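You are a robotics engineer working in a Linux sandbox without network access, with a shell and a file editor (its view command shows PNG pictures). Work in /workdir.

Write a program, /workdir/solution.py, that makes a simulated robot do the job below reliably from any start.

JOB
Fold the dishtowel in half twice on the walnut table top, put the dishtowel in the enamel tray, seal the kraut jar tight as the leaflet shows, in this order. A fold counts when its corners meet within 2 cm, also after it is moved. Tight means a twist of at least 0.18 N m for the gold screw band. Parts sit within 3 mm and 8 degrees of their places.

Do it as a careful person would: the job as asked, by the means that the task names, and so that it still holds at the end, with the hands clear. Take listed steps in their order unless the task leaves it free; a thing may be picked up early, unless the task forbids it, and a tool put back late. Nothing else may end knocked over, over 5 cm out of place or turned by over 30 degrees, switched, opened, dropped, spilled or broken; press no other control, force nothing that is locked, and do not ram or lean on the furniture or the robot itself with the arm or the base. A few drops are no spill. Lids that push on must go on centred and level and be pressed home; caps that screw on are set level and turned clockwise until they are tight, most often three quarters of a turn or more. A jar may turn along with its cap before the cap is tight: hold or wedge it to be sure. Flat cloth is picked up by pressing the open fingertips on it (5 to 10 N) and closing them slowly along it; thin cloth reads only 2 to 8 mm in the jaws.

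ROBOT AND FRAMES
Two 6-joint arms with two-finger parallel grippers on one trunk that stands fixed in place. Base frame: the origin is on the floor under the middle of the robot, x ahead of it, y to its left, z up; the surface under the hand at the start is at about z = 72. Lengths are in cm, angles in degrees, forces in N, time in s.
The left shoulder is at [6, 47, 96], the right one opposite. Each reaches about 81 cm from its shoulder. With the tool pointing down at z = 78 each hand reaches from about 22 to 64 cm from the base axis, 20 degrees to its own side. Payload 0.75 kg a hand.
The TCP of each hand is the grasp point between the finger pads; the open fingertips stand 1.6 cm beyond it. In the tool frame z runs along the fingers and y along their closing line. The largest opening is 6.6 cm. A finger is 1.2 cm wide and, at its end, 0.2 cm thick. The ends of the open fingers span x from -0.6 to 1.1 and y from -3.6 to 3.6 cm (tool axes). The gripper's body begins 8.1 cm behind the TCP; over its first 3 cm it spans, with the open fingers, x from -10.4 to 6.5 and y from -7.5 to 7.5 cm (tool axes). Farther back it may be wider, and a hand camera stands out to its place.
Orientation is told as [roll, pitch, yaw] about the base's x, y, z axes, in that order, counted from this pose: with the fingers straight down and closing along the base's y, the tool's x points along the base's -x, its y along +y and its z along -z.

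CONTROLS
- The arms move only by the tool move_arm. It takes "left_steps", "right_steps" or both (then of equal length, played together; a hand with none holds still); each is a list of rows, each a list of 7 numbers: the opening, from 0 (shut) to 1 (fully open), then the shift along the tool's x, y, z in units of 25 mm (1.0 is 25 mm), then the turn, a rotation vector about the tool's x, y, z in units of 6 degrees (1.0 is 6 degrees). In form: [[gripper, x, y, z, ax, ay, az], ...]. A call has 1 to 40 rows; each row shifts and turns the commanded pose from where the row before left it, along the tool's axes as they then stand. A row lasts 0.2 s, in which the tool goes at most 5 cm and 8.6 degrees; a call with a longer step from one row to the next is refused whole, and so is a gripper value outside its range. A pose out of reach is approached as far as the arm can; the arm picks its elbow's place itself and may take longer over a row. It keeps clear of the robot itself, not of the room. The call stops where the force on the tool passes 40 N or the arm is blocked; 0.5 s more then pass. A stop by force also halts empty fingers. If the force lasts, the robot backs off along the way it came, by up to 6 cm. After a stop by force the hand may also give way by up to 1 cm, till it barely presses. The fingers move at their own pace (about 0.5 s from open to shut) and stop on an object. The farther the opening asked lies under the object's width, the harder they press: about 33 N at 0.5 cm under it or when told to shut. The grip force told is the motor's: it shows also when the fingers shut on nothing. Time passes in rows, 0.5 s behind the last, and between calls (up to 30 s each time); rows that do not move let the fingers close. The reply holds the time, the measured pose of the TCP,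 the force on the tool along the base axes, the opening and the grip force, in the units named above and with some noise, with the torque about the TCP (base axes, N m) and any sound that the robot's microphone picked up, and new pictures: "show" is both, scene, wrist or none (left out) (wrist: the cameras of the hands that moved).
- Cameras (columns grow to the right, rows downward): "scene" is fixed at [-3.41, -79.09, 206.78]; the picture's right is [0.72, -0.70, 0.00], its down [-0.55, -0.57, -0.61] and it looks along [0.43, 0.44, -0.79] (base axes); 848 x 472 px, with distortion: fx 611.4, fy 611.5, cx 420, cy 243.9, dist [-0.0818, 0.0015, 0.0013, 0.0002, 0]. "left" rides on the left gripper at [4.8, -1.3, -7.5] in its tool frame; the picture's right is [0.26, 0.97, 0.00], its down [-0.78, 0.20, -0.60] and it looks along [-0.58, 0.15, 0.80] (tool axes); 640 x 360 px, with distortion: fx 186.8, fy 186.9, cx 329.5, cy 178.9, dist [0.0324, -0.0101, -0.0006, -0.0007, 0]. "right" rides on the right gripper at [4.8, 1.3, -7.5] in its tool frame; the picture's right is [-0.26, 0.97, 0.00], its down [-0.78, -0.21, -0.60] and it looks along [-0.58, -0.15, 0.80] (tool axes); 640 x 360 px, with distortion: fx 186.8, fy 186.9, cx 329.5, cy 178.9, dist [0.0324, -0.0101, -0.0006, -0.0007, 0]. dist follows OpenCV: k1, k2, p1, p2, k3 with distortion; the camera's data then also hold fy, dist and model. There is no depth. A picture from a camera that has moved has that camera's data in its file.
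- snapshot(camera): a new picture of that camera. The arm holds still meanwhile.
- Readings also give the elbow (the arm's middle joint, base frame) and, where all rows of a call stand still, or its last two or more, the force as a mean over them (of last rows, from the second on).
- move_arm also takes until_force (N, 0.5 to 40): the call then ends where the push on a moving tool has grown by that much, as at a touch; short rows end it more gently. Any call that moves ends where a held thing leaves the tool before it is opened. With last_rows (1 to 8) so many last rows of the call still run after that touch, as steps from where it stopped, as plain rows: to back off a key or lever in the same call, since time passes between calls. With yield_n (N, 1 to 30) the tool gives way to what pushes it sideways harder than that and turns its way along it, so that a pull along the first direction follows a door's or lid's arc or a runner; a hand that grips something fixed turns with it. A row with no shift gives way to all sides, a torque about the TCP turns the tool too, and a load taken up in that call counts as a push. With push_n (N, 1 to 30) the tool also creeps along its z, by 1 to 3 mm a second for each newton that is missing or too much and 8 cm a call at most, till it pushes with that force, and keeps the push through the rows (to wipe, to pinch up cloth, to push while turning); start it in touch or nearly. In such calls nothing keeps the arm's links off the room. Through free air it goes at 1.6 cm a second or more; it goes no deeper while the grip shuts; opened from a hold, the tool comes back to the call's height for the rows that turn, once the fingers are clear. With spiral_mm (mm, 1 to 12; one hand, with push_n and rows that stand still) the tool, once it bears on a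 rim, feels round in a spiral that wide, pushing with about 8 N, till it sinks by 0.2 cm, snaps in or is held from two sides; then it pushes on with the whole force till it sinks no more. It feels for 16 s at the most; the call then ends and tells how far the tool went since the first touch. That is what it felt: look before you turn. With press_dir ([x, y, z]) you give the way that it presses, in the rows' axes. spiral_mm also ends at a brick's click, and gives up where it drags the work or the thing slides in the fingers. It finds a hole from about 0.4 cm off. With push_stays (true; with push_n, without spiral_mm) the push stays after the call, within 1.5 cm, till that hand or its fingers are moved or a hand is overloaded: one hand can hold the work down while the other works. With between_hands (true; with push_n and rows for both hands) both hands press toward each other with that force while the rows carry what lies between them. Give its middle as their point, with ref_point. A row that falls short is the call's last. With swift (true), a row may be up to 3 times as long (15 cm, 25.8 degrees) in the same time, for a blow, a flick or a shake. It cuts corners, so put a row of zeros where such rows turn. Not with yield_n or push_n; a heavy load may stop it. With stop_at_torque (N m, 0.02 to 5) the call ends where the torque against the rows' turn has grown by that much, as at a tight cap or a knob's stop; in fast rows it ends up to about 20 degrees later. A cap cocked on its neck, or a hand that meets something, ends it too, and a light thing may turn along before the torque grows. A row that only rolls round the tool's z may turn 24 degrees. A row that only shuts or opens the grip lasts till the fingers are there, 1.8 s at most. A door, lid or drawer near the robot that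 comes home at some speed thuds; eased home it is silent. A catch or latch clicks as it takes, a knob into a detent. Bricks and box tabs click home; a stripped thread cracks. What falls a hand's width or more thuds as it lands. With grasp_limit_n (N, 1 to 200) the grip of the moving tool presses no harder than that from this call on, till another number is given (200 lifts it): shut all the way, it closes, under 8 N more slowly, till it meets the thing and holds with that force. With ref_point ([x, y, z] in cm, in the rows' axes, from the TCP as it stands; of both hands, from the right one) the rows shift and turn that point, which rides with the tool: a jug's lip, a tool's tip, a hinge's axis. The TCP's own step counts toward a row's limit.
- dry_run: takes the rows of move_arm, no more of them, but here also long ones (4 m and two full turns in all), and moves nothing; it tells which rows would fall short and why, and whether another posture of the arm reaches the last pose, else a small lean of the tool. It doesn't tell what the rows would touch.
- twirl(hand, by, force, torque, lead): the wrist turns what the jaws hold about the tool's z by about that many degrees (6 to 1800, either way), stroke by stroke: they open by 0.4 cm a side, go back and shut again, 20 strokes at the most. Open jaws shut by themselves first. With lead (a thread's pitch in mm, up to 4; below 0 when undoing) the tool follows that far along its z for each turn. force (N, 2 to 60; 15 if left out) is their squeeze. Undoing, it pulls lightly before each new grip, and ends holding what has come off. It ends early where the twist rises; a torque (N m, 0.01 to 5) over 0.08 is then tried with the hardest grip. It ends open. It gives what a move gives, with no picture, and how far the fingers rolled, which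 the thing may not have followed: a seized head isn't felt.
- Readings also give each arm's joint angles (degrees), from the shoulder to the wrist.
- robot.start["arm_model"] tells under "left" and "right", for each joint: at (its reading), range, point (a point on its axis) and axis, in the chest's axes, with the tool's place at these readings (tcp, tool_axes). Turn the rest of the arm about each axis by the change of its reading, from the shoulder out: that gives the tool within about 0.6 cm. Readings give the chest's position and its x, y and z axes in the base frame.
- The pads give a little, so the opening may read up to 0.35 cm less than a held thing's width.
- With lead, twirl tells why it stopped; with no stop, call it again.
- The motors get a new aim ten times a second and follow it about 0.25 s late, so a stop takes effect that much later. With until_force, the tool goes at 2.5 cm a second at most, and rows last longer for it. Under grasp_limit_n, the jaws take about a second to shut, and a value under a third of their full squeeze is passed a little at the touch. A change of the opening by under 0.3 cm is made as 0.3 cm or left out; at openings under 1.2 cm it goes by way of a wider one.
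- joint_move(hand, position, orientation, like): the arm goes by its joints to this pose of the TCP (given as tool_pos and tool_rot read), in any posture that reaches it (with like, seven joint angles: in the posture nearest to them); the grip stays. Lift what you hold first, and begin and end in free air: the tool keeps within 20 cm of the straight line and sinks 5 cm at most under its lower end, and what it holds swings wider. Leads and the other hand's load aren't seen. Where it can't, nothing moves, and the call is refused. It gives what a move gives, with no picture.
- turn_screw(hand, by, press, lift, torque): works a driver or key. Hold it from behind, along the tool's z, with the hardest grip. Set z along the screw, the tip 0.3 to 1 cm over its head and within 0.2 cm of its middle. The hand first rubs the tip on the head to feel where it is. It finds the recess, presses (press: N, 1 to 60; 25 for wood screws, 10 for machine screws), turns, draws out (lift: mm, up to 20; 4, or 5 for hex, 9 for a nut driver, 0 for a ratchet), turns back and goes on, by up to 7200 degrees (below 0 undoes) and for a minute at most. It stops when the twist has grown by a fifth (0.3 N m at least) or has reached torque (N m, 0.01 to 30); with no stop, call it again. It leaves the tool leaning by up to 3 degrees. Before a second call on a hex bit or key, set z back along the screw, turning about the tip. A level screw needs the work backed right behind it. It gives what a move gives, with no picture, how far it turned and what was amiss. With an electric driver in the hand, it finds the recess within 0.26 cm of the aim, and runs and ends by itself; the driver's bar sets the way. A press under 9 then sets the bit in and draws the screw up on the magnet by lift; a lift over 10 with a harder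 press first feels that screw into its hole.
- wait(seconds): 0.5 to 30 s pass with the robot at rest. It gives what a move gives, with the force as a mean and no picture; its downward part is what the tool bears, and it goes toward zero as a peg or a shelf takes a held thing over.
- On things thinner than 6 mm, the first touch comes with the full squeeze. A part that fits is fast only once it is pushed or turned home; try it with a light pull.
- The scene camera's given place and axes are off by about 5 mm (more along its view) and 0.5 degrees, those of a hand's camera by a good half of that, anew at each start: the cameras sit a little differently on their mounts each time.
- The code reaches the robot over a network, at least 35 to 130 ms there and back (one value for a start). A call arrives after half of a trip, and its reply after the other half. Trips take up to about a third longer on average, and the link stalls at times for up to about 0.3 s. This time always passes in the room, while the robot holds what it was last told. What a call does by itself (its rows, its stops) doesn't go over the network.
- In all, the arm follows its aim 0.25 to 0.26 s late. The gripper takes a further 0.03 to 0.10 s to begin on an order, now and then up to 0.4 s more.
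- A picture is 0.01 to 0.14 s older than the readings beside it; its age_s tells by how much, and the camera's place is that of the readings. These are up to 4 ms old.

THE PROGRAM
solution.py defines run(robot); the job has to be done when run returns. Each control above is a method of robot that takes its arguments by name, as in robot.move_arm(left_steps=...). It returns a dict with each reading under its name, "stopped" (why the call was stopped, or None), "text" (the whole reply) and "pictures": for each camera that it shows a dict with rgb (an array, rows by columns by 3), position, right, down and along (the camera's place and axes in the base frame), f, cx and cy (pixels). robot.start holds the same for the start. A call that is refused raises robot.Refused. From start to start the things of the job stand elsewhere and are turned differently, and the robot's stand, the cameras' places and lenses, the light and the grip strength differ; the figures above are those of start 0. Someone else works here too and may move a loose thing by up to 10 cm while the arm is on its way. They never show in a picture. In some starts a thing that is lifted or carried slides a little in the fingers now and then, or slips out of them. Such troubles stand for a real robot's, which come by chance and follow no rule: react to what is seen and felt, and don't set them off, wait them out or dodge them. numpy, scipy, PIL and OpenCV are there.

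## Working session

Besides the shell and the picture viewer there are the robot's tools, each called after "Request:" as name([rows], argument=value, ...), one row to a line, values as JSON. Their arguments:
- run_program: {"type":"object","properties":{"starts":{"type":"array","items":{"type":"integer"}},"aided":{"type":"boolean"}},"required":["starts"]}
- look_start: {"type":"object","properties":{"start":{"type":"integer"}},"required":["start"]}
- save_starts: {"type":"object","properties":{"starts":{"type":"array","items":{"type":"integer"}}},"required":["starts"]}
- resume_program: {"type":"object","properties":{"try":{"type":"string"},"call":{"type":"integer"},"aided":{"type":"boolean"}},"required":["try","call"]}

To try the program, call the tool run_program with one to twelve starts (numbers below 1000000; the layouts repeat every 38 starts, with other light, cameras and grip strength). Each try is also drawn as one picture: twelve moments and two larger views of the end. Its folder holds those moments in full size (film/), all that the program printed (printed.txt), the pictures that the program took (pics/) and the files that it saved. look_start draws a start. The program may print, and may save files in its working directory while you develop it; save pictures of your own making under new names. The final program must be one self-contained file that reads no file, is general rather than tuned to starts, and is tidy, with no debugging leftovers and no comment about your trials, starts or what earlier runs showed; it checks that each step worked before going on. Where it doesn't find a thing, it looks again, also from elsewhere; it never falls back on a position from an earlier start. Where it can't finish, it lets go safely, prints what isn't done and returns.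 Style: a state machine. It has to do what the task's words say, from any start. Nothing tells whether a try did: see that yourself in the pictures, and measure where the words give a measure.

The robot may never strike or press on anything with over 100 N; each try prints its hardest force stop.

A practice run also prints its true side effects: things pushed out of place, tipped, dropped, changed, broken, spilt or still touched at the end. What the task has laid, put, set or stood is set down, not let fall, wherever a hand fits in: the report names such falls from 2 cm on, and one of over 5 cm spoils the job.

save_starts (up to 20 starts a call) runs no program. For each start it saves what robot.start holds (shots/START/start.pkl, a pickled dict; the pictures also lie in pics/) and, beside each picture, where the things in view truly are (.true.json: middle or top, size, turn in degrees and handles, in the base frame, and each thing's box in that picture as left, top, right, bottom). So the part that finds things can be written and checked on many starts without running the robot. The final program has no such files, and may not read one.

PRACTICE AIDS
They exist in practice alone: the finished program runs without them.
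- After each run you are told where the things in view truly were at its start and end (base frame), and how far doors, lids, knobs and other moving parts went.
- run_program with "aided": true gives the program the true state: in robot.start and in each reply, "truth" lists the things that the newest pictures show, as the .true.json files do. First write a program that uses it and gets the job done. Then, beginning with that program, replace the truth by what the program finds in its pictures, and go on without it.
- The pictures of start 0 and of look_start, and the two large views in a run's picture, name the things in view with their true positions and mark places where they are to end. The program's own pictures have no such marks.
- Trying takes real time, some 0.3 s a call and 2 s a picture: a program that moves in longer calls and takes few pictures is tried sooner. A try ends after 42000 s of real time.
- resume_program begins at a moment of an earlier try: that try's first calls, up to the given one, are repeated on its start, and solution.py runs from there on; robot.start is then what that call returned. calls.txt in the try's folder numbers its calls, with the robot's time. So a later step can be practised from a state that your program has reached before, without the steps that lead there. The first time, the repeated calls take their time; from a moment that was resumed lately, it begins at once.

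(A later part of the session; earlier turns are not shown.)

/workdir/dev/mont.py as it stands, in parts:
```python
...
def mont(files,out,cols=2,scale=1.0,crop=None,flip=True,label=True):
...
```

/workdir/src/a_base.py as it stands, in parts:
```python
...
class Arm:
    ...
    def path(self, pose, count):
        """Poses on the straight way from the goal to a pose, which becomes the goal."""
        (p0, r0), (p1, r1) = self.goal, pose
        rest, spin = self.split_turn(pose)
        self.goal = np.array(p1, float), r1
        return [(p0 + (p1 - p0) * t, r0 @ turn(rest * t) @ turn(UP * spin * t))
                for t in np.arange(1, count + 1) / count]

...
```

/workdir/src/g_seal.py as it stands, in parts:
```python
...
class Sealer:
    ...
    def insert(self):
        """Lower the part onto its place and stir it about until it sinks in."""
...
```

```bash
cd /workdir && cat dev/cl2.py dev/cl3.py dev/cl4.py dev/x10.py
```

```text
def corners(): return np.array(TAP.T['dishtowel']['own_corners'])
def hull4(): return np.array(TAP.T['dishtowel']['corners'])
def cl(tag,rig): log(tag,' '.join(f"{a.name[0]}{a.pose[0].round(1).tolist()} w{a.width}" for a in rig.arms),'|',corners().tolist(),TAP.T['dishtowel']['top_z'])
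def spread():
    C=corners(); return np.round([norm(C[i]-C[j]) for i,j in((0,3),(1,2),(0,1),(3,2),(0,2),(1,3))],1)
def flat(v): return np.asarray(v,float)*[1,1,0]
def tip_pose(tip,axes): return tip+UP*max(0.6*axes[2,0],-1.1*axes[2,0])-FINGER*axes[:,2],axes
def body_clear(pose):
    pts=np.array([[6.5,1.5,-6],[6.5,-1.5,-6],[6.5,1.5,-9],[6.5,-1.5,-9]]+[[x,y,z] for x in(-2.6,2.6) for y in(-7.5,7.5) for z in(-8.1,-11)]+[[3,0,-20],[-3,0,-20]])@pose[1].T+pose[0]
    return np.all((pts[:,0]>18.5)|(pts[:,2]>85))
def can(a,pose): return body_clear(pose) and a.reaches(*pose)
def eased(a,tip,axes):
    for lean in sorted(range(-24,46,3),key=abs):
        pose=tip_pose(tip,turn(np.cross(unit(flat(tip-a.shoulder)),UP)*lean)@axes)
        if a.reaches(*pose,3.5): return pose
    log('NO REACH',a.name,tip,a.joints_for(*tip_pose(tip,axes)).round()); return tip_pose(tip,axes)
def tilt_for(a,pts,hd,least=0):
    for t in range(least,44,3):
        if all(a.reaches(*tip_pose(p,tool_axes(hd,t))) for p in pts): return tool_axes(hd,t)
    raise Trouble(f'no reach {a.name} {pts[0]} {hd}')
def up(p,z): return at_height(p,TABLE+z)
def home(rig,arms,show=None):
    rig.move({a:[raised(a.goal,max(0,84-a.goal[0][2])),(np.array([34,22*np.sign(a.shoulder[1]),93.]),tool_axes(-40*np.sign(a.shoulder[1]),10),JAWS)] for a in arms},speed=18,**({'show':show} if show else {}))
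def approach(rig,jobs,w,z=3.):
    side=lambda a:Y*np.sign(a.shoulder[1])*max(0,min(12,np.sign(a.shoulder[1])*(a.goal[0]-jobs[a][0])[1]-6))
    rig.move({a:[(*eased(a,up(p+side(a),min(max(a.goal[0][2]-74,z+3),12)),A),w),eased(a,up(p,z+3),A),tip_pose(up(p,z),A)] for a,(p,A) in jobs.items()},speed=16,still=1)
    rig.settle(list(jobs),.2,2)
def shut(rig,arms,w0,n=4):
    rig.grip(arms,*np.linspace(w0,0,n+1)[1:],0)
    if rig.stopped: rig.grip(arms,0,0)
def pinch(rig,jobs,w0=6.,F=13,base=.2,tries=2):
    way=lambda a,lift=0.,push=0.:(*tip_pose(up(jobs[a][0],base+lift),jobs[a][1]),None,-UP*push)
    approach(rig,jobs,w0); todo=list(jobs)
    for k in range(tries):
        rig.move({a:[way(a),way(a,0,F+5*k)] for a in todo},speed=5,free=False,still=1,may_stop=True); shut(rig,todo,w0)
        rig.move({a:[way(a),way(a,1.2)] for a in todo},speed=6,free=False,still=1,may_stop=True)
        todo=[a for a in jobs if a.width<.1]
        if not todo: return
        log('missed',[a.name for a in todo]); rig.grip(todo,w0)
    raise Trouble('missed')
def clamp(rig,jobs,w0=6.,z=.75):
    approach(rig,jobs,w0,4.5)
    rig.move({a:[tip_pose(up(p,z),A)] for a,(p,A) in jobs.items()},speed=5,still=1); rig.settle(list(jobs),.15,2)
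    rig.move({a:[a.goal] for a in jobs},show='both'); shut(rig,list(jobs),w0,3)
def plough(rig,a,p,d,A,inset=4.5,t=.3,F=9,gap=1.,n=7):
    w0=min(6.5,inset+gap)
    def way(w,z=0.,push=0.):
        th=np.degrees(np.arcsin(min(t/max(w,1e-3),np.sin(np.radians(22)))))
        mid=up(p,z)+d*(inset-w/2*np.cos(np.radians(th)))+UP*w/2*np.sin(np.radians(th))
        return (*tip_pose(mid,turn(np.cross(d,UP)*th)@A),w,-UP*push)
    approach(rig,{a:(p+d*(inset-w0/2),A)},w0); rig.move({a:[way(w0),way(w0,0,F)]},speed=4,free=False,still=1)
    ws=list(np.linspace(w0,0,n+1)[1:])
    for k in range(3):
        rig.move({a:[way(w,0,F) for w in ws]},speed=4,free=False,still=3,may_stop=True)
        if not rig.stopped: break
        ws=[w for w in ws if w<a.width] or [0]
    rig.move({a:[way(0),way(0,1)]},speed=6,free=False,may_stop=True)
def tip(a): return a.goal[0]+FINGER*a.goal[1][:,2]-UP*max(0.6*a.goal[1][2,0],-1.1*a.goal[1][2,0])
def release(rig,arms,w=3.,h=8,show='both'):
    rig.grip(arms,w/2,w)
    rig.move({a:[raised(a.goal,1.5),raised(a.goal,4),(*eased(a,tip(a)+UP*h,a.goal[1]),JAWS)] for a in arms},speed=10,**({'show':show} if show else {}))
def hang_and_lay(rig,fins,flap,end,yaw=0,roll=15,taut=.4,last=.8,lead=7):
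    """fins: arm -> height of the fin above the tips; flap: length from the fold line; end: where the line is laid"""
    L,R=rig.arms; P={a:flat(tip(a)) for a in fins}; A={a:a.goal[1] for a in fins}; mid=(P[L]+P[R])/2; fin=np.mean(list(fins.values())); h=flap+1-fin
    o={a:P[a]-mid+unit(P[a]-mid)*taut+UP*(fin-fins[a]) for a in fins}; dphi=wrap(90+yaw-bearing(P[L]-P[R])); d=-toward(yaw)
    at=lambda a,p,t,r=0:eased(a,p+turn(UP*dphi*t)@o[a],turn(np.cross(UP,d)*r)@turn(UP*dphi*t)@A[a])
    path=[up(end+d*x,z) for x,z in[(-h-lead,h+1.2),(-h-1,h-1.8),(-h+3,h-4.5),(-2,3),(0,last+max(0,max(fins.values())-fin))]]; top=up(mid,h+2)
    rig.move({a:[at(a,up(mid,z),0) for z in(4,h/2,h-1)] for a in fins},speed=9,free=False)
    n=2+int(abs(dphi)/15)
    rig.move({a:[at(a,top+(path[0]+UP*.8-top)*t*t,min(1,1.2*t),roll*t) for t in np.arange(1,n+1)/n] for a in fins},speed=10,still=3,show='both',free=False); cl('high',rig)
    rig.move({a:[at(a,p,1,roll*r) for p,r in zip(path,(1,1,.8,.4,.3))] for a in fins},speed=8,show='scene',free=False); cl('laid',rig)
def first_fold(rig,kind,E,ex):
    L,R=rig.arms; C=corners(); c=flat(C.mean(0)); v=unit(flat(C[0]-C[1]+C[3]-C[2])); u=np.cross(v,UP)
    if kind=='A':
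        jobs={a:(c+v*s*15.1,tilt_for(a,[up(c+v*s*15.1,0)],bearing(u)-90*s)) for a,s in((L,1),(R,-1))}; flap=14.9
    else:
        shift=np.array([min(0,max(E+13,41)-c[0]),np.clip(-4-c[1],-3,3),0])
        if shift[0]<-2:
            jobs={a:(p:=c+v*s*13-u*10.5,tilt_for(a,[up(p,0),up(p+shift,0)],-90*s,6)) for a,s in((L,1),(R,-1))}; approach(rig,jobs,1.5,2)
            rig.move({a:[tip_pose(up(p,.2),A),(*tip_pose(up(p,.2),A),None,-UP*4),(*tip_pose(up(p+shift,.2),A),None,-UP*4),tip_pose(up(p+shift,4),A)] for a,(p,A) in jobs.items()},speed=6,free=False,may_stop=True,show='scene'); cl('dragged',rig); home(rig,rig.arms)
            C=corners(); c=flat(C.mean(0)); v=unit(flat(C[0]-C[1]+C[3]-C[2]))
        u=unit(flat(C[2]+C[3]-C[0]-C[1])); far,near=(L,R) if c[1]>0 else (R,L)
        jobs={far:(c+u*9.5,tilt_for(far,[up(c+u*9.5,0)],bearing(u))),near:(c-u*9.5,tilt_for(near,[up(c-u*9.5,0)],bearing(u),15))}; flap=20.1
    log('jobs',[(a.name,p,angle(A[:,2],-UP).round()) for a,(p,A) in jobs.items()])
    pinch(rig,jobs); hang_and_lay(rig,{a:3 for a in jobs},flap,np.array([ex,np.clip(-3,c[1]-(2 if kind=='A' else 5),c[1]+(3 if kind=='A' else 5)),0]),lead=7 if kind=='A' else 5)
    release(rig,rig.arms); cl('end1',rig); log(spread())
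def strip():
    """open corners left/right (mean of the layers), crease ends left/right"""
    C=corners(); C=C[np.argsort(-C[:,1])]; H=hull4(); H=H[np.argsort(H[:,0])[:2]]; H=H[np.argsort(-H[:,1])]
    return flat(C[:2].mean(0)),flat(C[2:].mean(0)),flat(H[0]),flat(H[1])
def spans(kind):
    C=corners(); pr=((0,1),(3,2)) if kind=='A' else ((0,3),(1,2)); l,r,a,b=strip(); log('spans',[norm(C[i]-C[j]).round(1) for i,j in pr],norm(a-b).round(1),spread()[:4],hull4().tolist())
def second_fold(rig,kind,how,D,ex):
    L,R=rig.arms; W,half=(14.9,20.1) if kind=='A' else (20.1,14.9); l,r,_,_=strip(); v=unit(l-r); u=np.cross(v,UP); hd=bearing(u); edge=(l+r)/2; crease=edge-u*(W-.9); spans(kind)
    far,near=(L,R) if edge[1]>0 else (R,L); side=lambda a:np.sign(a.shoulder[1]); fins={}
    def pull(a,D,z):
        p=tip(a); rig.move({a:[eased(a,up(p-u*D*t,1.2+(z-1.2)*min(1,1.5*t)),a.goal[1]) for t in(.33,.66,1)]},speed=5,free=False,show='both'); cl('pulled',rig); spans(kind)
    def drop(a):
        rig.move({a:[(at_height(a.goal[0],TABLE+FINGER+2),a.goal[1])]},speed=5,free=False); release(rig,[a],4,7); cl('dropped',rig); spans(kind)
    home(rig,[near] if how=='c' else [far])
    if how=='a':
        p=crease+u*1.0; pinch(rig,{near:(p,tilt_for(near,[up(p,0)],hd,28 if kind=='A' else 21))},4.5,11,.4); pull(near,D,2.6); fins[near]=2.2
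    if how=='c':
        plough(rig,far,edge,-u,tilt_for(far,[up(edge,0)],hd-90*side(far),18)); pull(far,-2,4.5); drop(far); home(rig,[far])
    if how in 'bc':
        p=crease+u*1.2; pinch(rig,{near:(p,tilt_for(near,[up(p,0)],hd-90*side(near),6))},4.5,4,.3); pull(near,D if how=='b' else 1,5); drop(near)
    l,r,a,b=strip(); edge=(l+r)/2; mid=(a+b)/2; u=unit(edge-mid); hd=bearing(u); fins[far]=max(half-norm(l-r)/2,1.5); jobs={}
    if how=='a': p=flat(tip(near)); u=unit(edge-p); hd=bearing(u)
    else:
        p=(crease-u*(D if how=='b' else 1)); p=mid+u*((p-mid)@u+2); jobs[near]=p,tilt_for(near,[up(p,0)],hd,30 if kind=='A' else 21); fins[near]=max(half-norm(a-b)/2,1.5)
    q=p+u*(11.2 if kind=='A' else 15.5); jobs[far]=q,tilt_for(far,[up(q,0)],hd); log('clamp',p,q,fins.values())
    clamp(rig,jobs); cl('clamped',rig); spans(kind)
    hang_and_lay(rig,fins,half,np.array([ex,-2.,0]),taut=.3,last=1.2,lead=6)
    release(rig,rig.arms,3.5); cl('end2',rig); log(spread(),hull4().tolist())
def closeups(rig,h,a):
    c=corners().mean(0); out=bearing(c-hull4().mean(0))
    for dist,steep,hd in((15,10,out+180),(14,55,out+180),(14,55,out+120),(14,55,out+240)):
        try: h.look_at(a,c,dist,steep,hd)
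        except Trouble as e: log(e)
def transfer(rig,h,how):
    R=rig.right; H=hull4(); c=flat(corners().mean(0)); k=norm(flat(H)-c).argmax(); tray=h.scene.boxes['tray']; t=flat(tray.middle); ax=tray.axes[:,0]
    o=flat(H[k]); nb=flat(H[(k+1)%4]),flat(H[(k-1)%4]); short,long=sorted(nb,key=lambda p:norm(p-o))
    if how=='mid':
        m=(o+short)/2; d=unit(o-long); p=m-d*1.8; hd=bearing(d)+90; hd+=180*(abs(wrap(hd-60))>90); A=tilt_for(R,[up(p,0)],hd,3)
        pinch(rig,{R:(p,A)},6.4,6,.3); cl('taken',rig); hh=18.; dphi=wrap(bearing(-ax)-bearing(d)); B=turn(UP*dphi)@A; end=t-ax*8
        path=[up(end+ax*x,z) for x,z in[(hh+5,hh+3.5),(hh,hh),(hh-4,hh-3.5),(2,4),(0,2)]]
        rig.move({R:[eased(R,up(p-d*x,z),A) for x,z in((1,6),(6,14),(10,hh+4))]},speed=8,free=False,show='both',still=2); cl('up',rig); p=tip(R)
        rig.move({R:[eased(R,p+(path[0]-p)*s,turn(UP*dphi*s)@A) for s in(.25,.5,.75,1)]},speed=10,free=False,still=3,show='both'); cl('over',rig)
        rig.move({R:[eased(R,q,B) for q in path]},speed=8,free=False,show='both')
    else:
        d=unit(o-c); p=o-d*2.5; hd=bearing(d)+90; s=np.sign(np.cross(d,o-long)[2]); sense=min((1,-1),key=lambda g:abs(wrap(bearing(turn(UP*-s*37)@ax*g)+90)))
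        e=turn(UP*-s*37)@ax*sense; end=t+e*10; dphi=wrap(bearing(e)-bearing(d))%360 if abs(wrap(bearing(e)-bearing(d)))>100 else wrap(bearing(e)-bearing(d))
        hd=min((hd,hd+180),key=lambda x:abs(wrap(x+dphi/2-30))); A=tilt_for(R,[up(p,0)],hd); pinch(rig,{R:(p,A)},6.,6,.3); cl('taken',rig)
        pre=end-e*30; way=[(p+(pre-p)*s,min(s*1.3,1),4) for s in(.25,.5,.75,1)]+[(end-e*x,1,z) for x,z in((24,5.5),(12,6),(3,4),(0,2))]; log('drag',d,e,dphi,pre,end)
        rig.move({R:[eased(R,up(q,z),turn(UP*dphi*s)@A) for q,s,z in way[:4]]},speed=8,free=False,show='both'); cl('pre',rig)
        rig.move({R:[eased(R,up(q,z),turn(UP*dphi*s)@A) for q,s,z in way[4:]]},speed=8,free=False,show='both')
    release(rig,[R],4,12); cl('end3',rig); log(spread(),hull4().tolist())
def frame2():
    """along (toward the corners), across (toward the open side) of the packet"""
    return TAP.e, -np.cross(UP,TAP.e)
def rel(tag):
    e,n=frame2(); C=corners(); m=(C[1]+C[2])/2
    log(tag,'REL',' '.join(f"c{i}({(C[i]-m)@e:+.1f},{(C[i]-m)@n:+.1f})" for i in(0,3,1,2)),'max',spread().max(),'z',(C[[0,3,1,2],2]-72).round(1).tolist(),'top',TAP.T['dishtowel']['top_z'])
def fold2(rig,how,bias,D,ex,ey):
    L,R=rig.arms; l,r,_,_=strip(); v=unit(l-r); u=np.cross(v,UP); hd=bearing(u); edge=(l+r)/2+v*bias; crease=edge-u*14.4; spans('A')
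    def pull(arms,D,z,lean=0):
        P={a:tip(a) for a in arms}; A={a:a.goal[1] for a in arms}
        rig.move({a:[eased(a,up(P[a]-u*D*t,1.2+(z-1.2)*min(1,1.5*t)) if a is L else P[a]-u*D*t,turn(np.cross(u,UP)*lean*t)@A[a]) for t in(.33,.66,1)] for a in arms},speed=5,free=False,show='both'); cl('pulled',rig); spans('A')
    if how=='H3':
        p=crease+u*2.3; q=p+u*10.9; jobs={L:(p,tilt_for(L,[up(p,0)],hd,31)),R:(q,tilt_for(R,[up(q,0)],hd))}
        way=lambda a,lift=0.,push=0.:(*tip_pose(up(jobs[a][0],.4+lift),jobs[a][1]),None,-UP*push)
        approach(rig,jobs,6.3); rig.grip([R],4.2); rig.move({a:[way(a),way(a,0,12)] for a in jobs},speed=5,free=False,still=1,may_stop=True)
        for k in range(2):
            rig.play({a:[[w*f/JAWS]+[0]*6 for f in((.75,.5,.25,0,0) if k==0 else (0,0))] for a,w in((L,6.3),(R,4.2))})
            if not rig.stopped: break
        L.opening=R.opening=0; rig.move({a:[way(a),way(a,.7)] for a in jobs},speed=6,free=False,still=1,may_stop=True); cl('pinched',rig); spans('A')
        rig.grip([R],2.5,5.5); pull([L,R],D,2.8); q=flat(tip(R)); rig.move({L:[raised(L.goal,-1)],R:[tip_pose(up(q,.6),R.goal[1])]},speed=5,still=1,free=False,show='both'); shut(rig,[R],5.5,3); fins={L:3.1,R:3.3}
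    else:
        home(rig,[R])
        if how=='H1':
            p=crease+u*2.3; pinch(rig,{L:(p,tilt_for(L,[up(p,0)],hd,28))},6.3,12,.4); cl('pinched',rig); spans('A'); pull([L],D,3.5,9)
            q=flat(tip(L))+u*10.8; fins={L:3.1,R:3.6}
        else:
            p=crease+u*1.2; pinch(rig,{L:(p,tilt_for(L,[up(p,0)],hd-90,6))},4.5,4,.3); pull([L],D,5,33); q=flat(tip(L))+u*11.6; fins={L:.3,R:3.}
        A=eased(R,up(q,.6),tool_axes(hd))[1]; z=.6+3*abs(A[2,1]); log('far lean',angle(A[:,2],-UP).round())
        rig.move({R:[eased(R,up(q-v*14,9),A),eased(R,up(q-v*7,4.8),A),tip_pose(up(q,4.5),A)]},speed=16,still=1); rig.settle([R],.2,2)
        rig.move({R:[tip_pose(up(q,z),A)]},speed=5,still=1); rig.settle([R],.15,2); rig.move({a:[a.goal] for a in rig.arms},show='both'); shut(rig,[R],JAWS,3)
    cl('clamped',rig); spans('A')
    hang_and_lay(rig,fins,20.1,np.array([ex,ey,0]),taut=.25,last=1.2,lead=4)
    release(rig,rig.arms,3); cl('end2',rig); TAP.e=X; rel('folded'); log(hull4().tolist())
def drag(rig,a,p,vec,floor,F=3.):
    e,n=frame2(); hd=bearing(e)+90; A=tool_axes(hd); A=eased(a,up(p+vec*(vec@unit(flat(p-a.shoulder))>0),floor),A)[1]
    at=lambda q,z,f=0:(*tip_pose(up(q,floor+z),A),0,-UP*f)
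    rig.move({a:[(*eased(a,up(p,max(tip(a)[2]-72,5)),A),0),at(p,2.2)]},speed=14,still=1); rig.settle([a],.12,2)
    rig.move({a:[at(p,.45),at(p,.45,F)]},speed=4,free=False,still=1,may_stop=True); p0=a.pose[0]; f0=a.force
    rig.move({a:[at(p+vec,.45,F)]},speed=2.5,free=False,still=1,may_stop=True); p1=a.pose[0]; f1=a.force
    rig.move({a:[at(p+vec,.45),at(p+vec,1.2),at(p+vec,4)]},speed=5,free=False,show='wrist',may_stop=True)
    log('drag',f"want({vec@e:+.1f},{vec@n:+.1f}) went({(p1-p0)@e:+.1f},{(p1-p0)@n:+.1f}) z{(p0-at(p,0)[0])[2]:.2f} F",f0,f1)
def correct(rig,a,floor,F,rounds=4):
    e,n=frame2(); rad=.8*e+.6*n
    for k in range(rounds):
        C=corners()*[1,1,0]; m=(C[1]+C[2])/2; e0,e3=m+.3*rad-C[0],m-.3*rad-C[3]; out=C[0]-C[3]
        if spread().max()>7: return
        if norm(e0)>.8 and out@e>1.: drag(rig,a,C[0]-e*min(out@e/2-.1,.9)-n*1.8,e0,floor,F); rel('c0')
        elif norm(e0)>.8 and out@n>1.5: drag(rig,a,C[0]-n*min(out@n/2-.1,.9)-e*1.5,e0,floor,F); rel('c0n')
        elif norm(e3)>.6: drag(rig,a,C[3]-e*1.5-n*2,e3,floor,F); rel('c3')
        else: return
def views2(rig,h,a):
    c=corners().mean(0); e,n=frame2(); out=bearing(e+n)
    for dist,steep,hd in((15,5,out+180),(14,45,out+180)):
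        try: h.look_at(a,c-(e+n)*1.5,dist,steep,hd)
        except Trouble as ex: log(ex)
def scoop(rig,a,p,d,hd,rho=30,depth=1.2,w0=6.2):
    A=turn(np.cross(d,UP)*rho)@tilt_for(a,[up(p,0)],hd,0); c=turn(np.cross(d,UP)*rho)@d
    way=lambda x,w,z=0:(*tip_pose(up(p+d*x,.3+z)+c*w/2,A),w)
    rig.move({a:[way(-2,w0,9),way(-2,w0,2)]},speed=16,still=1); rig.settle([a],.2,2)
    rig.move({a:[way(-2,w0),way(depth,w0)]},speed=4,free=False,still=1,show='wrist',may_stop=True)
    rig.move({a:[way(depth,w) for w in np.linspace(w0,0,7)[1:]]},speed=2,free=False,still=3,may_stop=True)
    if rig.stopped: rig.grip([a],0,0)
def carry(rig,h,how):
    R=rig.right; e,n=frame2(); H=hull4()*[1,1,0]; c=flat(corners().mean(0)); tray=h.scene.boxes['tray']; TAP.tray=tray.middle; t=flat(tray.middle); ax=tray.axes[:,0]*np.sign(tray.axes[0,0])
    back=H[np.argsort(H@e)[:2]]; o=back[np.argmin(back@n)]; m=back.mean(0); d=e
    if how=='scoop': scoop(rig,R,m,e,bearing(e)+90); L=17.5
    if how=='pinch': p=m+e*1.9; pinch(rig,{R:(p,tilt_for(R,[up(p,0)],bearing(e)+90,3))},6.5,5,.3); L=17
    if how=='corner': d=unit(c-o); p=o+d*2; pinch(rig,{R:(p,tilt_for(R,[up(p,0)],bearing(d)+90,3))},6.5,5,.3); L=22
    cl('taken',rig); rel('taken'); dphi=wrap(bearing(ax)-bearing(e)); T=turn(UP*dphi); p=flat(tip(R)); A=R.goal[1]; d2=T@d
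    end=t-d2*(L/2-(1 if how!='corner' else 1.5)); B=T@A; V=T@swing(A[:,2],-UP)@A
    rig.move({R:[eased(R,up(p+d*x,z),turn(turn_of(T.T@V@A.T)*s)@A) for x,z,s in((.5,5,.2),(4,12,.6),(9,L+4.5,1))]},speed=8,free=False,show='both',still=1); cl('up',rig); p=tip(R)
    path=[up(end+d2*x,z) for x,z in[(L+2.5,L+4.5),(L+1,L+.5),(L-3.5,L-3),(2,4),(0,2.2)]]
    rig.move({R:[eased(R,p+(path[0]-p)*s,turn(UP*dphi*s)@T.T@V) for s in(.25,.5,.75,1)]},speed=10,free=False,still=4,show='both'); cl('over',rig)
    rig.move({R:[eased(R,q,turn(np.cross(d2,UP)*r)@V) for q,r in zip(path,(0,5,15,15,15))]},speed=8,free=False,show='both')
    release(rig,[R],3.5,9); TAP.e=ax; cl('end3',rig); rel('tray'); log('in tray',((hull4()-t)@tray.axes)[:,:2].round(1).tolist())
def fold2g(rig,how,off,ex,ey):
    L,R=rig.arms; l,r,a,b=strip(); v=unit(l-r); u=np.cross(v,UP); hd=bearing(u); edge=(l+r)/2; crease=edge-u*14.3
    p=crease+u*2.3+v*off[0]; q=crease+u*13.1+v*off[1]; jobs={L:(p,tilt_for(L,[up(p,0)],hd,29+int(angle(tilt_for(R,[up(q,.4)],hd)[:,2],-UP)))),R:(q,tilt_for(R,[up(q,.4)],hd))}; log('far tilt',angle(jobs[R][1][:,2],-UP).round(),q)
    way=lambda a,z,push=0.:(*tip_pose(up(jobs[a][0],z),jobs[a][1]),None,-UP*push)
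    approach(rig,jobs,6.3); C0=corners()
    def drawn(tag): log(tag,L.width,R.width,'in',((C0-corners())@v*[1,-1,-1,1]).round(1).tolist(),'u',((corners()-C0)@u).round(1).tolist())
    rig.move({a:[way(a,.4),way(a,.4,13)] for a in jobs},speed=5,free=False,still=1,may_stop=True); shut(rig,list(jobs),6.3); drawn('shut')
    rig.move({a:[way(a,.4),way(a,3.4)] for a in jobs},speed=6,free=False,still=1,may_stop=True); drawn('lifted'); fins={L:3.1,R:3.1}
    for k in range(3):
        if .31<R.width<.5 and (k or how=='G0'): break
        rig.move({L:[way(L,1.8)],R:[way(R,1.3)]},speed=5,free=False); rig.grip([R],3,5.5 if k==0 else 4.5,show='wrist')
        rig.move({R:[way(R,.4),way(R,.4,2)]},speed=4,free=False); shut(rig,[R],5.2 if k==0 else 4.5,3); fins[R]=4.
        rig.move({L:[way(L,3.8)],R:[way(R,3)]},speed=5,free=False,still=1); drawn('again')
    cl('clamped',rig)
    hang_and_lay(rig,fins,20.1+off[0],np.array([ex,ey,0]),taut=.25,last=1.2,lead=2.5)
    release(rig,rig.arms,3); cl('end2',rig); TAP.e=X; rel('folded'); log(hull4().tolist())
def peek(rig,a,hds=(90,120),floor=0.):
    c=flat(corners().mean(0)); e,n=frame2()
    for hd in hds:
        hd+=bearing(e); A=tool_axes(hd,28); pose=eased(a,up(c+toward(hd)*2.5,2.8+floor),A)
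        rig.move({a:[(*raised(pose,1.5 if hd==hds[0] else 0),JAWS)]},speed=14,still=1,show='wrist')
def slide(rig,a,p,vec,floor,F,w):
    e,n=frame2(); A=eased(a,up(p+vec*(vec@unit(flat(p-a.shoulder))>0),floor),tool_axes(bearing(e)+(0 if w else 90)))[1]
    if w and abs(A[2,1])>.02: A=tilt_for(a,[up(p,floor),up(p+vec,floor)],bearing(e))
    at=lambda q,z,f=0:(*tip_pose(up(q,floor+z),A),w,-UP*f)
    rig.move({a:[(*eased(a,up(p,floor+5),A),w),at(p,2.2)]},speed=14,still=1); rig.settle([a],.15,1); C0=corners()
    rig.move({a:[at(p,.5),at(p,.5,F)]},speed=4,free=False,still=1,may_stop=True); p0=a.pose[0]; f0=a.force[2]
    rig.move({a:[at(p+vec,.5,F)]},speed=3,free=False,still=1,may_stop=True); p1=a.pose[0]; f1=a.force[2]; C1=corners()
    rig.move({a:[at(p+vec,.5),at(p+vec,1.4),at(p+vec,4)]},speed=5,free=False,may_stop=True); C2=corners()
    f=lambda d:f"({d@e:+.1f},{d@n:+.1f})"
    log('slide',f"want{f(vec)} went{f(p1-p0)} z{(p0-at(p,0)[0])[2]:.1f},{(p1-at(p,0)[0])[2]:.1f} F{f0:.0f},{f1:.0f} c3down{f(C1[3]-C0[3])} moved",' '.join(f"c{i}{f(C2[i]-C0[i])}" for i in(3,0,1,2)))
def align(rig,a,floor,how,F,rounds=5):
    e,n=frame2()
    for k in range(rounds):
        C=corners()*[1,1,0]; m=(C[1]+C[2])/2; pair=C[0]-C[3]; w=6. if how=='two' else 0
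        if norm(C[1]-C[2])>4 or norm(pair)>5: return
        if how=='under' and k==0 and pair@e>1.2: v=m+.5*e-C[0]; p=C[0]-e*min(pair@e/2-.1,.9)-n*3
        else:
            v=m-unit(pair)*min(norm(pair)/2,.7)-C[3]
            if norm(v)<.4: return
            p=C[3]-e*(1.6 if v@e>-.4 else 11)-n*(5.2 if w else 6.5 if (k==0 and floor==0) or v@n<-.4 else 2.5)
        slide(rig,a,p,v,floor,F,w); rel('now'); peek(rig,a,(105,),floor*6)
def carry2(rig,h,how):
    R=rig.right; e,n=frame2(); H=hull4()*[1,1,0]; c=flat(corners().mean(0)); tray=h.scene.boxes['tray']; TAP.tray=tray.middle; t=flat(tray.middle); ax=tray.axes[:,0]*np.sign(tray.axes[0,0])
    back=H[np.argsort(H@e)[:2]]; o=back[np.argmin(back@n)]; m=back.mean(0); d=e; log('hull',hull4().tolist(),TAP.T['dishtowel']['top_z'])
    if how=='mid': scoop(rig,R,m,e,bearing(e)+90); L=17.5; rho=30
    if how=='deep': scoop(rig,R,m,e,bearing(e)+90,42,2.4); L=17; rho=42
    if how=='C': d=unit(c-o); scoop(rig,R,o,d,bearing(d)+90,35,2.2); L=21.5; rho=35
    log('width',R.width); rel('taken'); dphi=wrap(bearing(ax)-bearing(e)); T=turn(UP*dphi); p=flat(tip(R)); A=R.goal[1]; d2=T@d
    end=t-d2*(L/2-1); V=T@swing(A[:,2],-UP)@A
    rig.move({R:[eased(R,up(p+d*x,z),turn(turn_of(T.T@V@A.T)*s)@A) for x,z,s in((.5,5,.2),(4,12,.6),(9,L+4.5,1))]},speed=8,free=False,show='both',still=1); cl('up',rig); p=tip(R)
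    path=[up(end+d2*x,z) for x,z in[(L+3,L+4.5),(L+2,L+.5),(L-2.5,L-3),(2,4),(0,2.)]]
    rig.move({R:[eased(R,p+(path[0]-p)*s,turn(UP*dphi*s)@T.T@V) for s in(.25,.5,.75,1)]},speed=10,free=False,still=4,show='scene'); cl('over',rig)
    rig.move({R:[eased(R,q,turn(np.cross(d2,UP)*r)@V) for q,r in zip(path,(0,5,15,25,28))]},speed=8,free=False); TAP.e=ax; rel('down')
    release(rig,[R],3.5,9); cl('end3',rig); rel('tray'); log('in tray',((hull4()-t)@tray.axes)[:,:2].round(1).tolist())
PLAN={3:('A','G1',(2.5,2.2),'one',6,'mid'),4:('A','G0',(2.5,2.2),'two',12,'deep'),5:('A','G1',(2.5,2.8),'one',10,'C'),6:('A','G0',(2.5,2.8),'under',7,'mid'),
      13:('A','G1',(2.5,1.8),'two',9,'mid'),14:('A','G0',(2.5,1.8),'one',8,'deep'),0:('A','G1',(2.5,2.5),'under',9,'C'),7:('A','G0',(2.5,2.5),'two',15,'C'),
      8:('A','G1',(2.5,3.2),'one',7,'deep'),11:('A','G0',(2.5,3.2),'two',12,'mid'),2:('A','G1',(2.5,2.2),'under',6,'deep'),10:('A','G0',(2.5,2.2),'one',8,'mid')}
def experiment(tap):
    rig=new_rig(tap); scene,_=cached_calibration(rig); h=Handler(rig,scene); L,R=rig.arms; rig.call('snapshot',camera='scene')
    kind,how,off,al,F,tr=PLAN[START]; E=tap.T[NAMES['table']]['top'][0]-34.5; log(PLAN[START],E); cy=corners()[:,1].mean()
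    first_fold(rig,kind,E,max(29.5,E+3.5))
    fold2g(rig,how,off,max(32,E+4),-5)
    home(rig,[L]); peek(rig,R); align(rig,R,0,al,F)
    carry2(rig,h,tr); peek(rig,R,(105,),2.4)
```

```bash
cd /workdir && for s in 0 5 7; do echo "== $s"; cat runs/026_start$s/log.txt | cut -c1-230 | grep -v slide | tail -22; ls runs/026_start$s/pics | tr '\n' ' ' | cut -c1-1500; echo; done; cat dev/m1.py dev/mont.py
```

```text
== 0
[18 t49] lifted 0.32 0.93 in [2.6, 2.0, 2.9, 3.3] u [-1.4, -0.6, 0.2, -0.8]
[23 t58] again 0.32 0.33 in [2.3, 2.6, 3.3, 2.8] u [-2.5, -0.1, 0.8, -1.9]
[23 t58] clamped l[32.3, -0.3, 77.3] w0.32 r[43.5, -0.8, 75.8] w0.33 | [[42.7, 15.5, 72.1], [45.5, -19.6, 72.1], [46.6, -20.2, 72.3], [43.8, 13.6, 72.1]] 77.4
[25 t66] high l[55.2, 1.6, 94.7] w0.3 r[54.8, -10.0, 93.5] w0.32 | [[56.3, -5.8, 75.6], [56.7, -10.2, 72.3], [54.5, -12.3, 72.1], [59.6, -7.8, 78.7]] 94.8
[26 t72] laid l[33.0, 1.5, 75.7] w0.3 r[33.0, -10.0, 74.8] w0.34 | [[48.5, -8.0, 72.9], [51.3, -12.2, 72.1], [48.1, -13.2, 72.1], [46.6, -9.4, 72.4]] 75.5
[28 t80] end2 l[33.3, 2.1, 83.4] w6.6 r[33.0, -10.6, 82.2] w6.6 | [[48.8, -8.0, 73.1], [51.5, -12.2, 72.1], [48.2, -13.1, 72.1], [46.9, -9.4, 72.4]] 74.6
[28 t80] folded REL c0(-1.1,-4.6) c3(-3.0,-3.2) c1(+1.6,-0.4) c2(-1.6,+0.5) max 5.4 z [1.1, 0.4, 0.1, 0.1] top 74.6
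[28 t80] [[30.6, 2.6, 73.2], [30.4, -13.3, 73.1], [51.5, -12.2, 72.1], [49.8, 1.5, 72.8]]
[36 t102] now REL c0(+0.1,-4.8) c3(-2.1,-3.9) c1(+1.6,+0.0) c2(-1.6,+0.0) max 5.5 z [0.5, 0.4, 0.1, 0.1] top 74.7
[42 t114] now REL c0(+0.1,-4.6) c3(-1.9,-3.7) c1(+1.7,-0.1) c2(-1.7,+0.1) max 5.2 z [1.2, 0.5, 0.1, 0.1] top 74.7
[47 t124] now REL c0(+0.1,-4.6) c3(-1.8,-3.8) c1(+1.7,-0.1) c2(-1.7,+0.1) max 5.1 z [1.1, 0.5, 0.1, 0.1] top 74.7
[53 t136] now REL c0(+0.9,-4.3) c3(-1.0,-3.3) c1(+1.0,-0.4) c2(-1.0,+0.4) max 5.2 z [1.2, 0.7, 0.1, 0.1] top 74.7
[59 t147] now REL c0(+1.2,-3.4) c3(-0.0,-2.1) c1(+1.2,-0.8) c2(-1.2,+0.8) max 5.3 z [2.4, 1.1, 0.1, 0.1] top 74.8
[60 t149] hull [[33.9, -28.3, 72.9], [51.6, -32.6, 72.1], [55.9, -18.6, 72.9], [38.6, -13.1, 73.2]] 74.8
[64 t161] width 0.36
[64 t161] taken REL c0(+0.7,-4.0) c3(-1.4,-3.5) c1(+1.2,-0.5) c2(-1.2,+0.5) max 4.9 z [0.9, 0.4, 0.1, 0.1] top 74.8
[65 t166] up l[34.5, 22.4, 93.5] w6.6 r[45.5, -21.9, 99.5] w0.3 | [[47.8, -22.6, 80.4], [46.0, -22.9, 75.2], [44.4, -22.7, 74.7], [46.6, -23.4, 81.5]] 100.7
[66 t172] over l[34.5, 22.4, 93.5] w6.6 r[65.6, -55.6, 99.4] w0.3 | [[73.0, -57.3, 81.6], [71.1, -56.0, 75.9], [68.9, -57.3, 75.0], [72.0, -57.4, 82.7]] 100.7
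[67 t177] down REL c0(-0.7,-4.1) c3(-2.0,-4.0) c1(+1.6,-0.7) c2(-1.6,+0.7) max 5.1 z [1.9, 1.2, 0.5, 0.5] top 76.4
[69 t180] end3 l[34.5, 22.4, 93.5] w6.6 r[59.9, -31.1, 84.2] w6.55 | [[64.5, -48.5, 74.0], [65.3, -52.4, 72.5], [61.6, -52.3, 72.5], [63.3, -48.0, 73.3]] 76.5
[69 t180] tray REL c0(-0.6,-3.9) c3(-1.9,-3.9) c1(+1.7,-0.7) c2(-1.7,+0.7) max 5.0 z [2.0, 1.3, 0.5, 0.5] top 76.5
[69 t180] in tray [[-13.1, -3.3], [5.2, -10.2], [9.7, 1.5], [-7.0, 10.8]]
000_left.json 000_left.png 000_right.json 000_right.png 000_scene.json 000_scene.png 001_scene.json 001_scene.png 011_left.json 011_left.png 011_right.json 011_right.png 011_scene.json 011_scene.png 012_scene.json 012_scene.png 014_left.json 014_left.png 014_right.json 014_right.png 014_scene.json 014_scene.png 024_right.json 024_right.png 031_left.json 031_left.png 031_right.json 031_right.png 031_scene.json 031_scene.png 032_scene.json 032_scene.png 035_left.json 035_left.png 035_right.json 035_right.png 035_scene.json 035_scene.png 037_right.json 037_right.png 039_right.json 039_right.png 047_right.json 047_right.png 054_right.json 054_right.png 061_right.json 061_right.png 068_right.json 068_right.png 076_right.json 076_right.png 080_right.json 080_right.png 082_right.json 082_right.png 082_scene.json 082_scene.png 083_scene.json 083_scene.png 086_right.json 086_right.png 086_scene.json 086_scene.png 087_right.json 087_right.png 

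== 5
[38 t93] end2 l[32.0, 1.6, 84.2] w6.56 r[31.7, -10.6, 82.9] w6.56 | [[51.5, 6.0, 72.2], [42.7, 4.1, 72.1], [48.8, -14.1, 72.1], [45.3, -11.3, 72.2]] 76.5
[38 t93] folded REL c0(+5.8,-11.0) c3(-0.5,+6.3) c1(-3.0,-9.1) c2(+3.0,+9.1) max 20.3 z [0.2, 0.2, 0.1, 0.1] top 76.5
[38 t93] [[27.7, -11.8, 73.4], [48.8, -14.1, 72.1], [51.5, 6.0, 72.2], [36.3, 7.7, 73.3]]
[41 t105] hull [[27.7, -11.8, 73.4], [48.8, -14.1, 72.1], [51.5, 6.0, 72.2], [36.3, 7.7, 73.3]] 76.5
[42 t109]    SHORT right hand row 16 (row 16: joint 2 at its end (1 is at the shoulder); short by 2.5 cm and 0.0 degrees)
[42 t109] Traceback (most recent call last):
  File "solution.py", line 1611, in run
    try: experiment(TAP)
         ~~~~~~~~~~^^^^^
  File "solution.py", line 1892, in experiment
    carry2(rig,h,tr); peek(rig,R,(105,),2.4)
    ~~~~~~^^^^^^^^^^
  File "solution.py", line 1875, in carry2
    if how=='C': d=unit(c-o); scoop(rig,R,o,d,bearing(d)+90,35,2.2); L=21.5; rho=35
                              ~~~~~^^^^^^^^^^^^^^^^^^^^^^^^^^^^^^^^
  File "solution.py", line 1811, in scoop
    rig.move({a:[way(-2,w0,9),way(-2,w0,2)]},speed=16,still=1); rig.settle([a],.2,2)
    ~~~~~~~~^^^^^^^^^^^^^^^^^^^^^^^^^^^^^^^^^^^^^^^^^^^^^^^^^^
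  File "solution.py", line 643, in move
    raise Trouble("a move was cut short: " + self.stopped)
<run_path>.Trouble: a move was cut short: right hand out of reach, approached as far as the arm can

000_left.json 000_left.png 000_right.json 000_right.png 000_scene.json 000_scene.png 001_scene.json 001_scene.png 011_left.json 011_left.png 011_right.json 011_right.png 011_scene.json 011_scene.png 012_scene.json 012_scene.png 014_left.json 014_left.png 014_right.json 014_right.png 014_scene.json 014_scene.png 024_right.json 024_right.png 031_right.json 031_right.png 037_right.json 037_right.png 043_left.json 043_left.png 043_right.json 043_right.png 043_scene.json 043_scene.png 044_scene.json 044_scene.png 046_left.json 046_left.png 046_right.json 046_right.png 046_scene.json 046_scene.png 048_right.json 048_right.png 050_right.json 050_right.png 

== 7
[23 t63] end2 l[32.0, 1.4, 83.3] w6.59 r[32.0, -10.3, 82.8] w6.59 | [[48.8, -10.1, 72.5], [51.1, -9.3, 72.2], [50.7, -10.0, 72.1], [45.5, -10.9, 72.6]] 76.1
[23 t63] folded REL c0(-2.1,+0.4) c3(-5.4,+1.2) c1(+0.2,-0.3) c2(-0.2,+0.3) max 5.8 z [0.5, 0.6, 0.2, 0.1] top 76.1
[23 t63] [[29.2, 1.8, 74.4], [29.2, -12.6, 72.3], [50.7, -10.0, 72.1], [47.5, 3.2, 73.1]]
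[29 t86]    STOP stopped in row 10 (right hand): the force on the tool passed its limit at 40 N (the readings are from after the stop); the commanded pose is now the m
[30 t88] now REL c0(-2.1,+0.4) c3(-5.3,+1.4) c1(+0.2,-0.4) c2(-0.2,+0.3) max 5.8 z [0.5, 0.6, 0.2, 0.1] top 77.0
[35 t103]    STOP stopped in row 9 (right hand): the force on the tool passed its limit at 40 N (the readings are from after the stop); the commanded pose is now the me
[36 t105] now REL c0(-2.1,+0.7) c3(-5.3,+1.7) c1(+0.2,-0.2) c2(-0.2,+0.2) max 5.8 z [0.5, 0.6, 0.1, 0.1] top 77.1
[37 t110] Traceback (most recent call last):
  File "solution.py", line 1611, in run
    try: experiment(TAP)
         ~~~~~~~~~~^^^^^
  File "solution.py", line 1891, in experiment
    home(rig,[L]); peek(rig,R); align(rig,R,0,al,F)
                                ~~~~~^^^^^^^^^^^^^^
  File "solution.py", line 1869, in align
    ~~~~~^^^^^^^^^^^^^^^^^^^^^
    if w and abs(A[2,1])>.02: A=tilt_for(a,[up(p,floor),up(p+vec,floor)],bearing(e))
                                ~~~~~~~~^^^^^^^^^^^^^^^^^^^^^^^^^^^^^^^^^^^^^^^^^^^^
  File "solution.py", line 1635, in tilt_for
    raise Trouble(f'no reach {a.name} {pts[0]} {hd}')
<run_path>.Trouble: no reach right [52.4 -2.8 72. ] 0.0

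000_left.json 000_left.png 000_right.json 000_right.png 000_scene.json 000_scene.png 001_scene.json 001_scene.png 011_left.json 011_left.png 011_right.json 011_right.png 011_scene.json 011_scene.png 012_scene.json 012_scene.png 014_left.json 014_left.png 014_right.json 014_right.png 014_scene.json 014_scene.png 025_left.json 025_left.png 025_right.json 025_right.png 025_scene.json 025_scene.png 026_scene.json 026_scene.png 028_left.json 028_left.png 028_right.json 028_right.png 028_scene.json 028_scene.png 030_right.json 030_right.png 032_right.json 032_right.png 039_right.json 039_right.png 048_right.json 048_right.png 

import sys,glob; sys.path.insert(0,'/workdir/dev')
from mont import *
d=sys.argv[1]; out=sys.argv[2]; cols=int(sys.argv[3]); sc=float(sys.argv[4])
fs=[f'/workdir/runs/{d}/pics/{n}.png' for n in sys.argv[5:]]
mont(fs,f'/workdir/v/{out}.png',cols,sc)
import cv2,numpy as np,sys,glob
def mont(files,out,cols=2,scale=1.0,crop=None,flip=True,label=True):
    ims=[]
    for f in files:
        i=cv2.imread(f) if isinstance(f,str) else f
        if flip and not (isinstance(f,str) and 'scene' in f): i=i[::-1,::-1]
        if crop: i=i[crop[1]:crop[3],crop[0]:crop[2]]
        i=cv2.resize(np.ascontiguousarray(i),None,fx=scale,fy=scale,interpolation=cv2.INTER_CUBIC if scale>1 else cv2.INTER_AREA)
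        if label and isinstance(f,str): cv2.putText(i,f.split('/')[-1][:-4],(3,14),0,.5,(0,255,255),1)
        ims.append(i)
    H=max(i.shape[0] for i in ims);W=max(i.shape[1] for i in ims)
    ims=[cv2.copyMakeBorder(i,0,H-i.shape[0],0,W-i.shape[1],0) for i in ims]
    while len(ims)%cols: ims.append(np.zeros_like(ims[0]))
    cv2.imwrite(out,np.vstack([np.hstack(ims[i:i+cols]) for i in range(0,len(ims),cols)]))
```

```bash
cd /workdir && python - <<'E'
import sys; sys.path.insert(0,'dev')
from mont import *
d='runs/026_start0/pics/'
mont([d+f'{n}_scene.png' for n in ('011','012','014','031','032','035','082','083','086')],'v/a.png',3,1.5,crop=(250,60,650,330))
E
```

```text
(no output)
```

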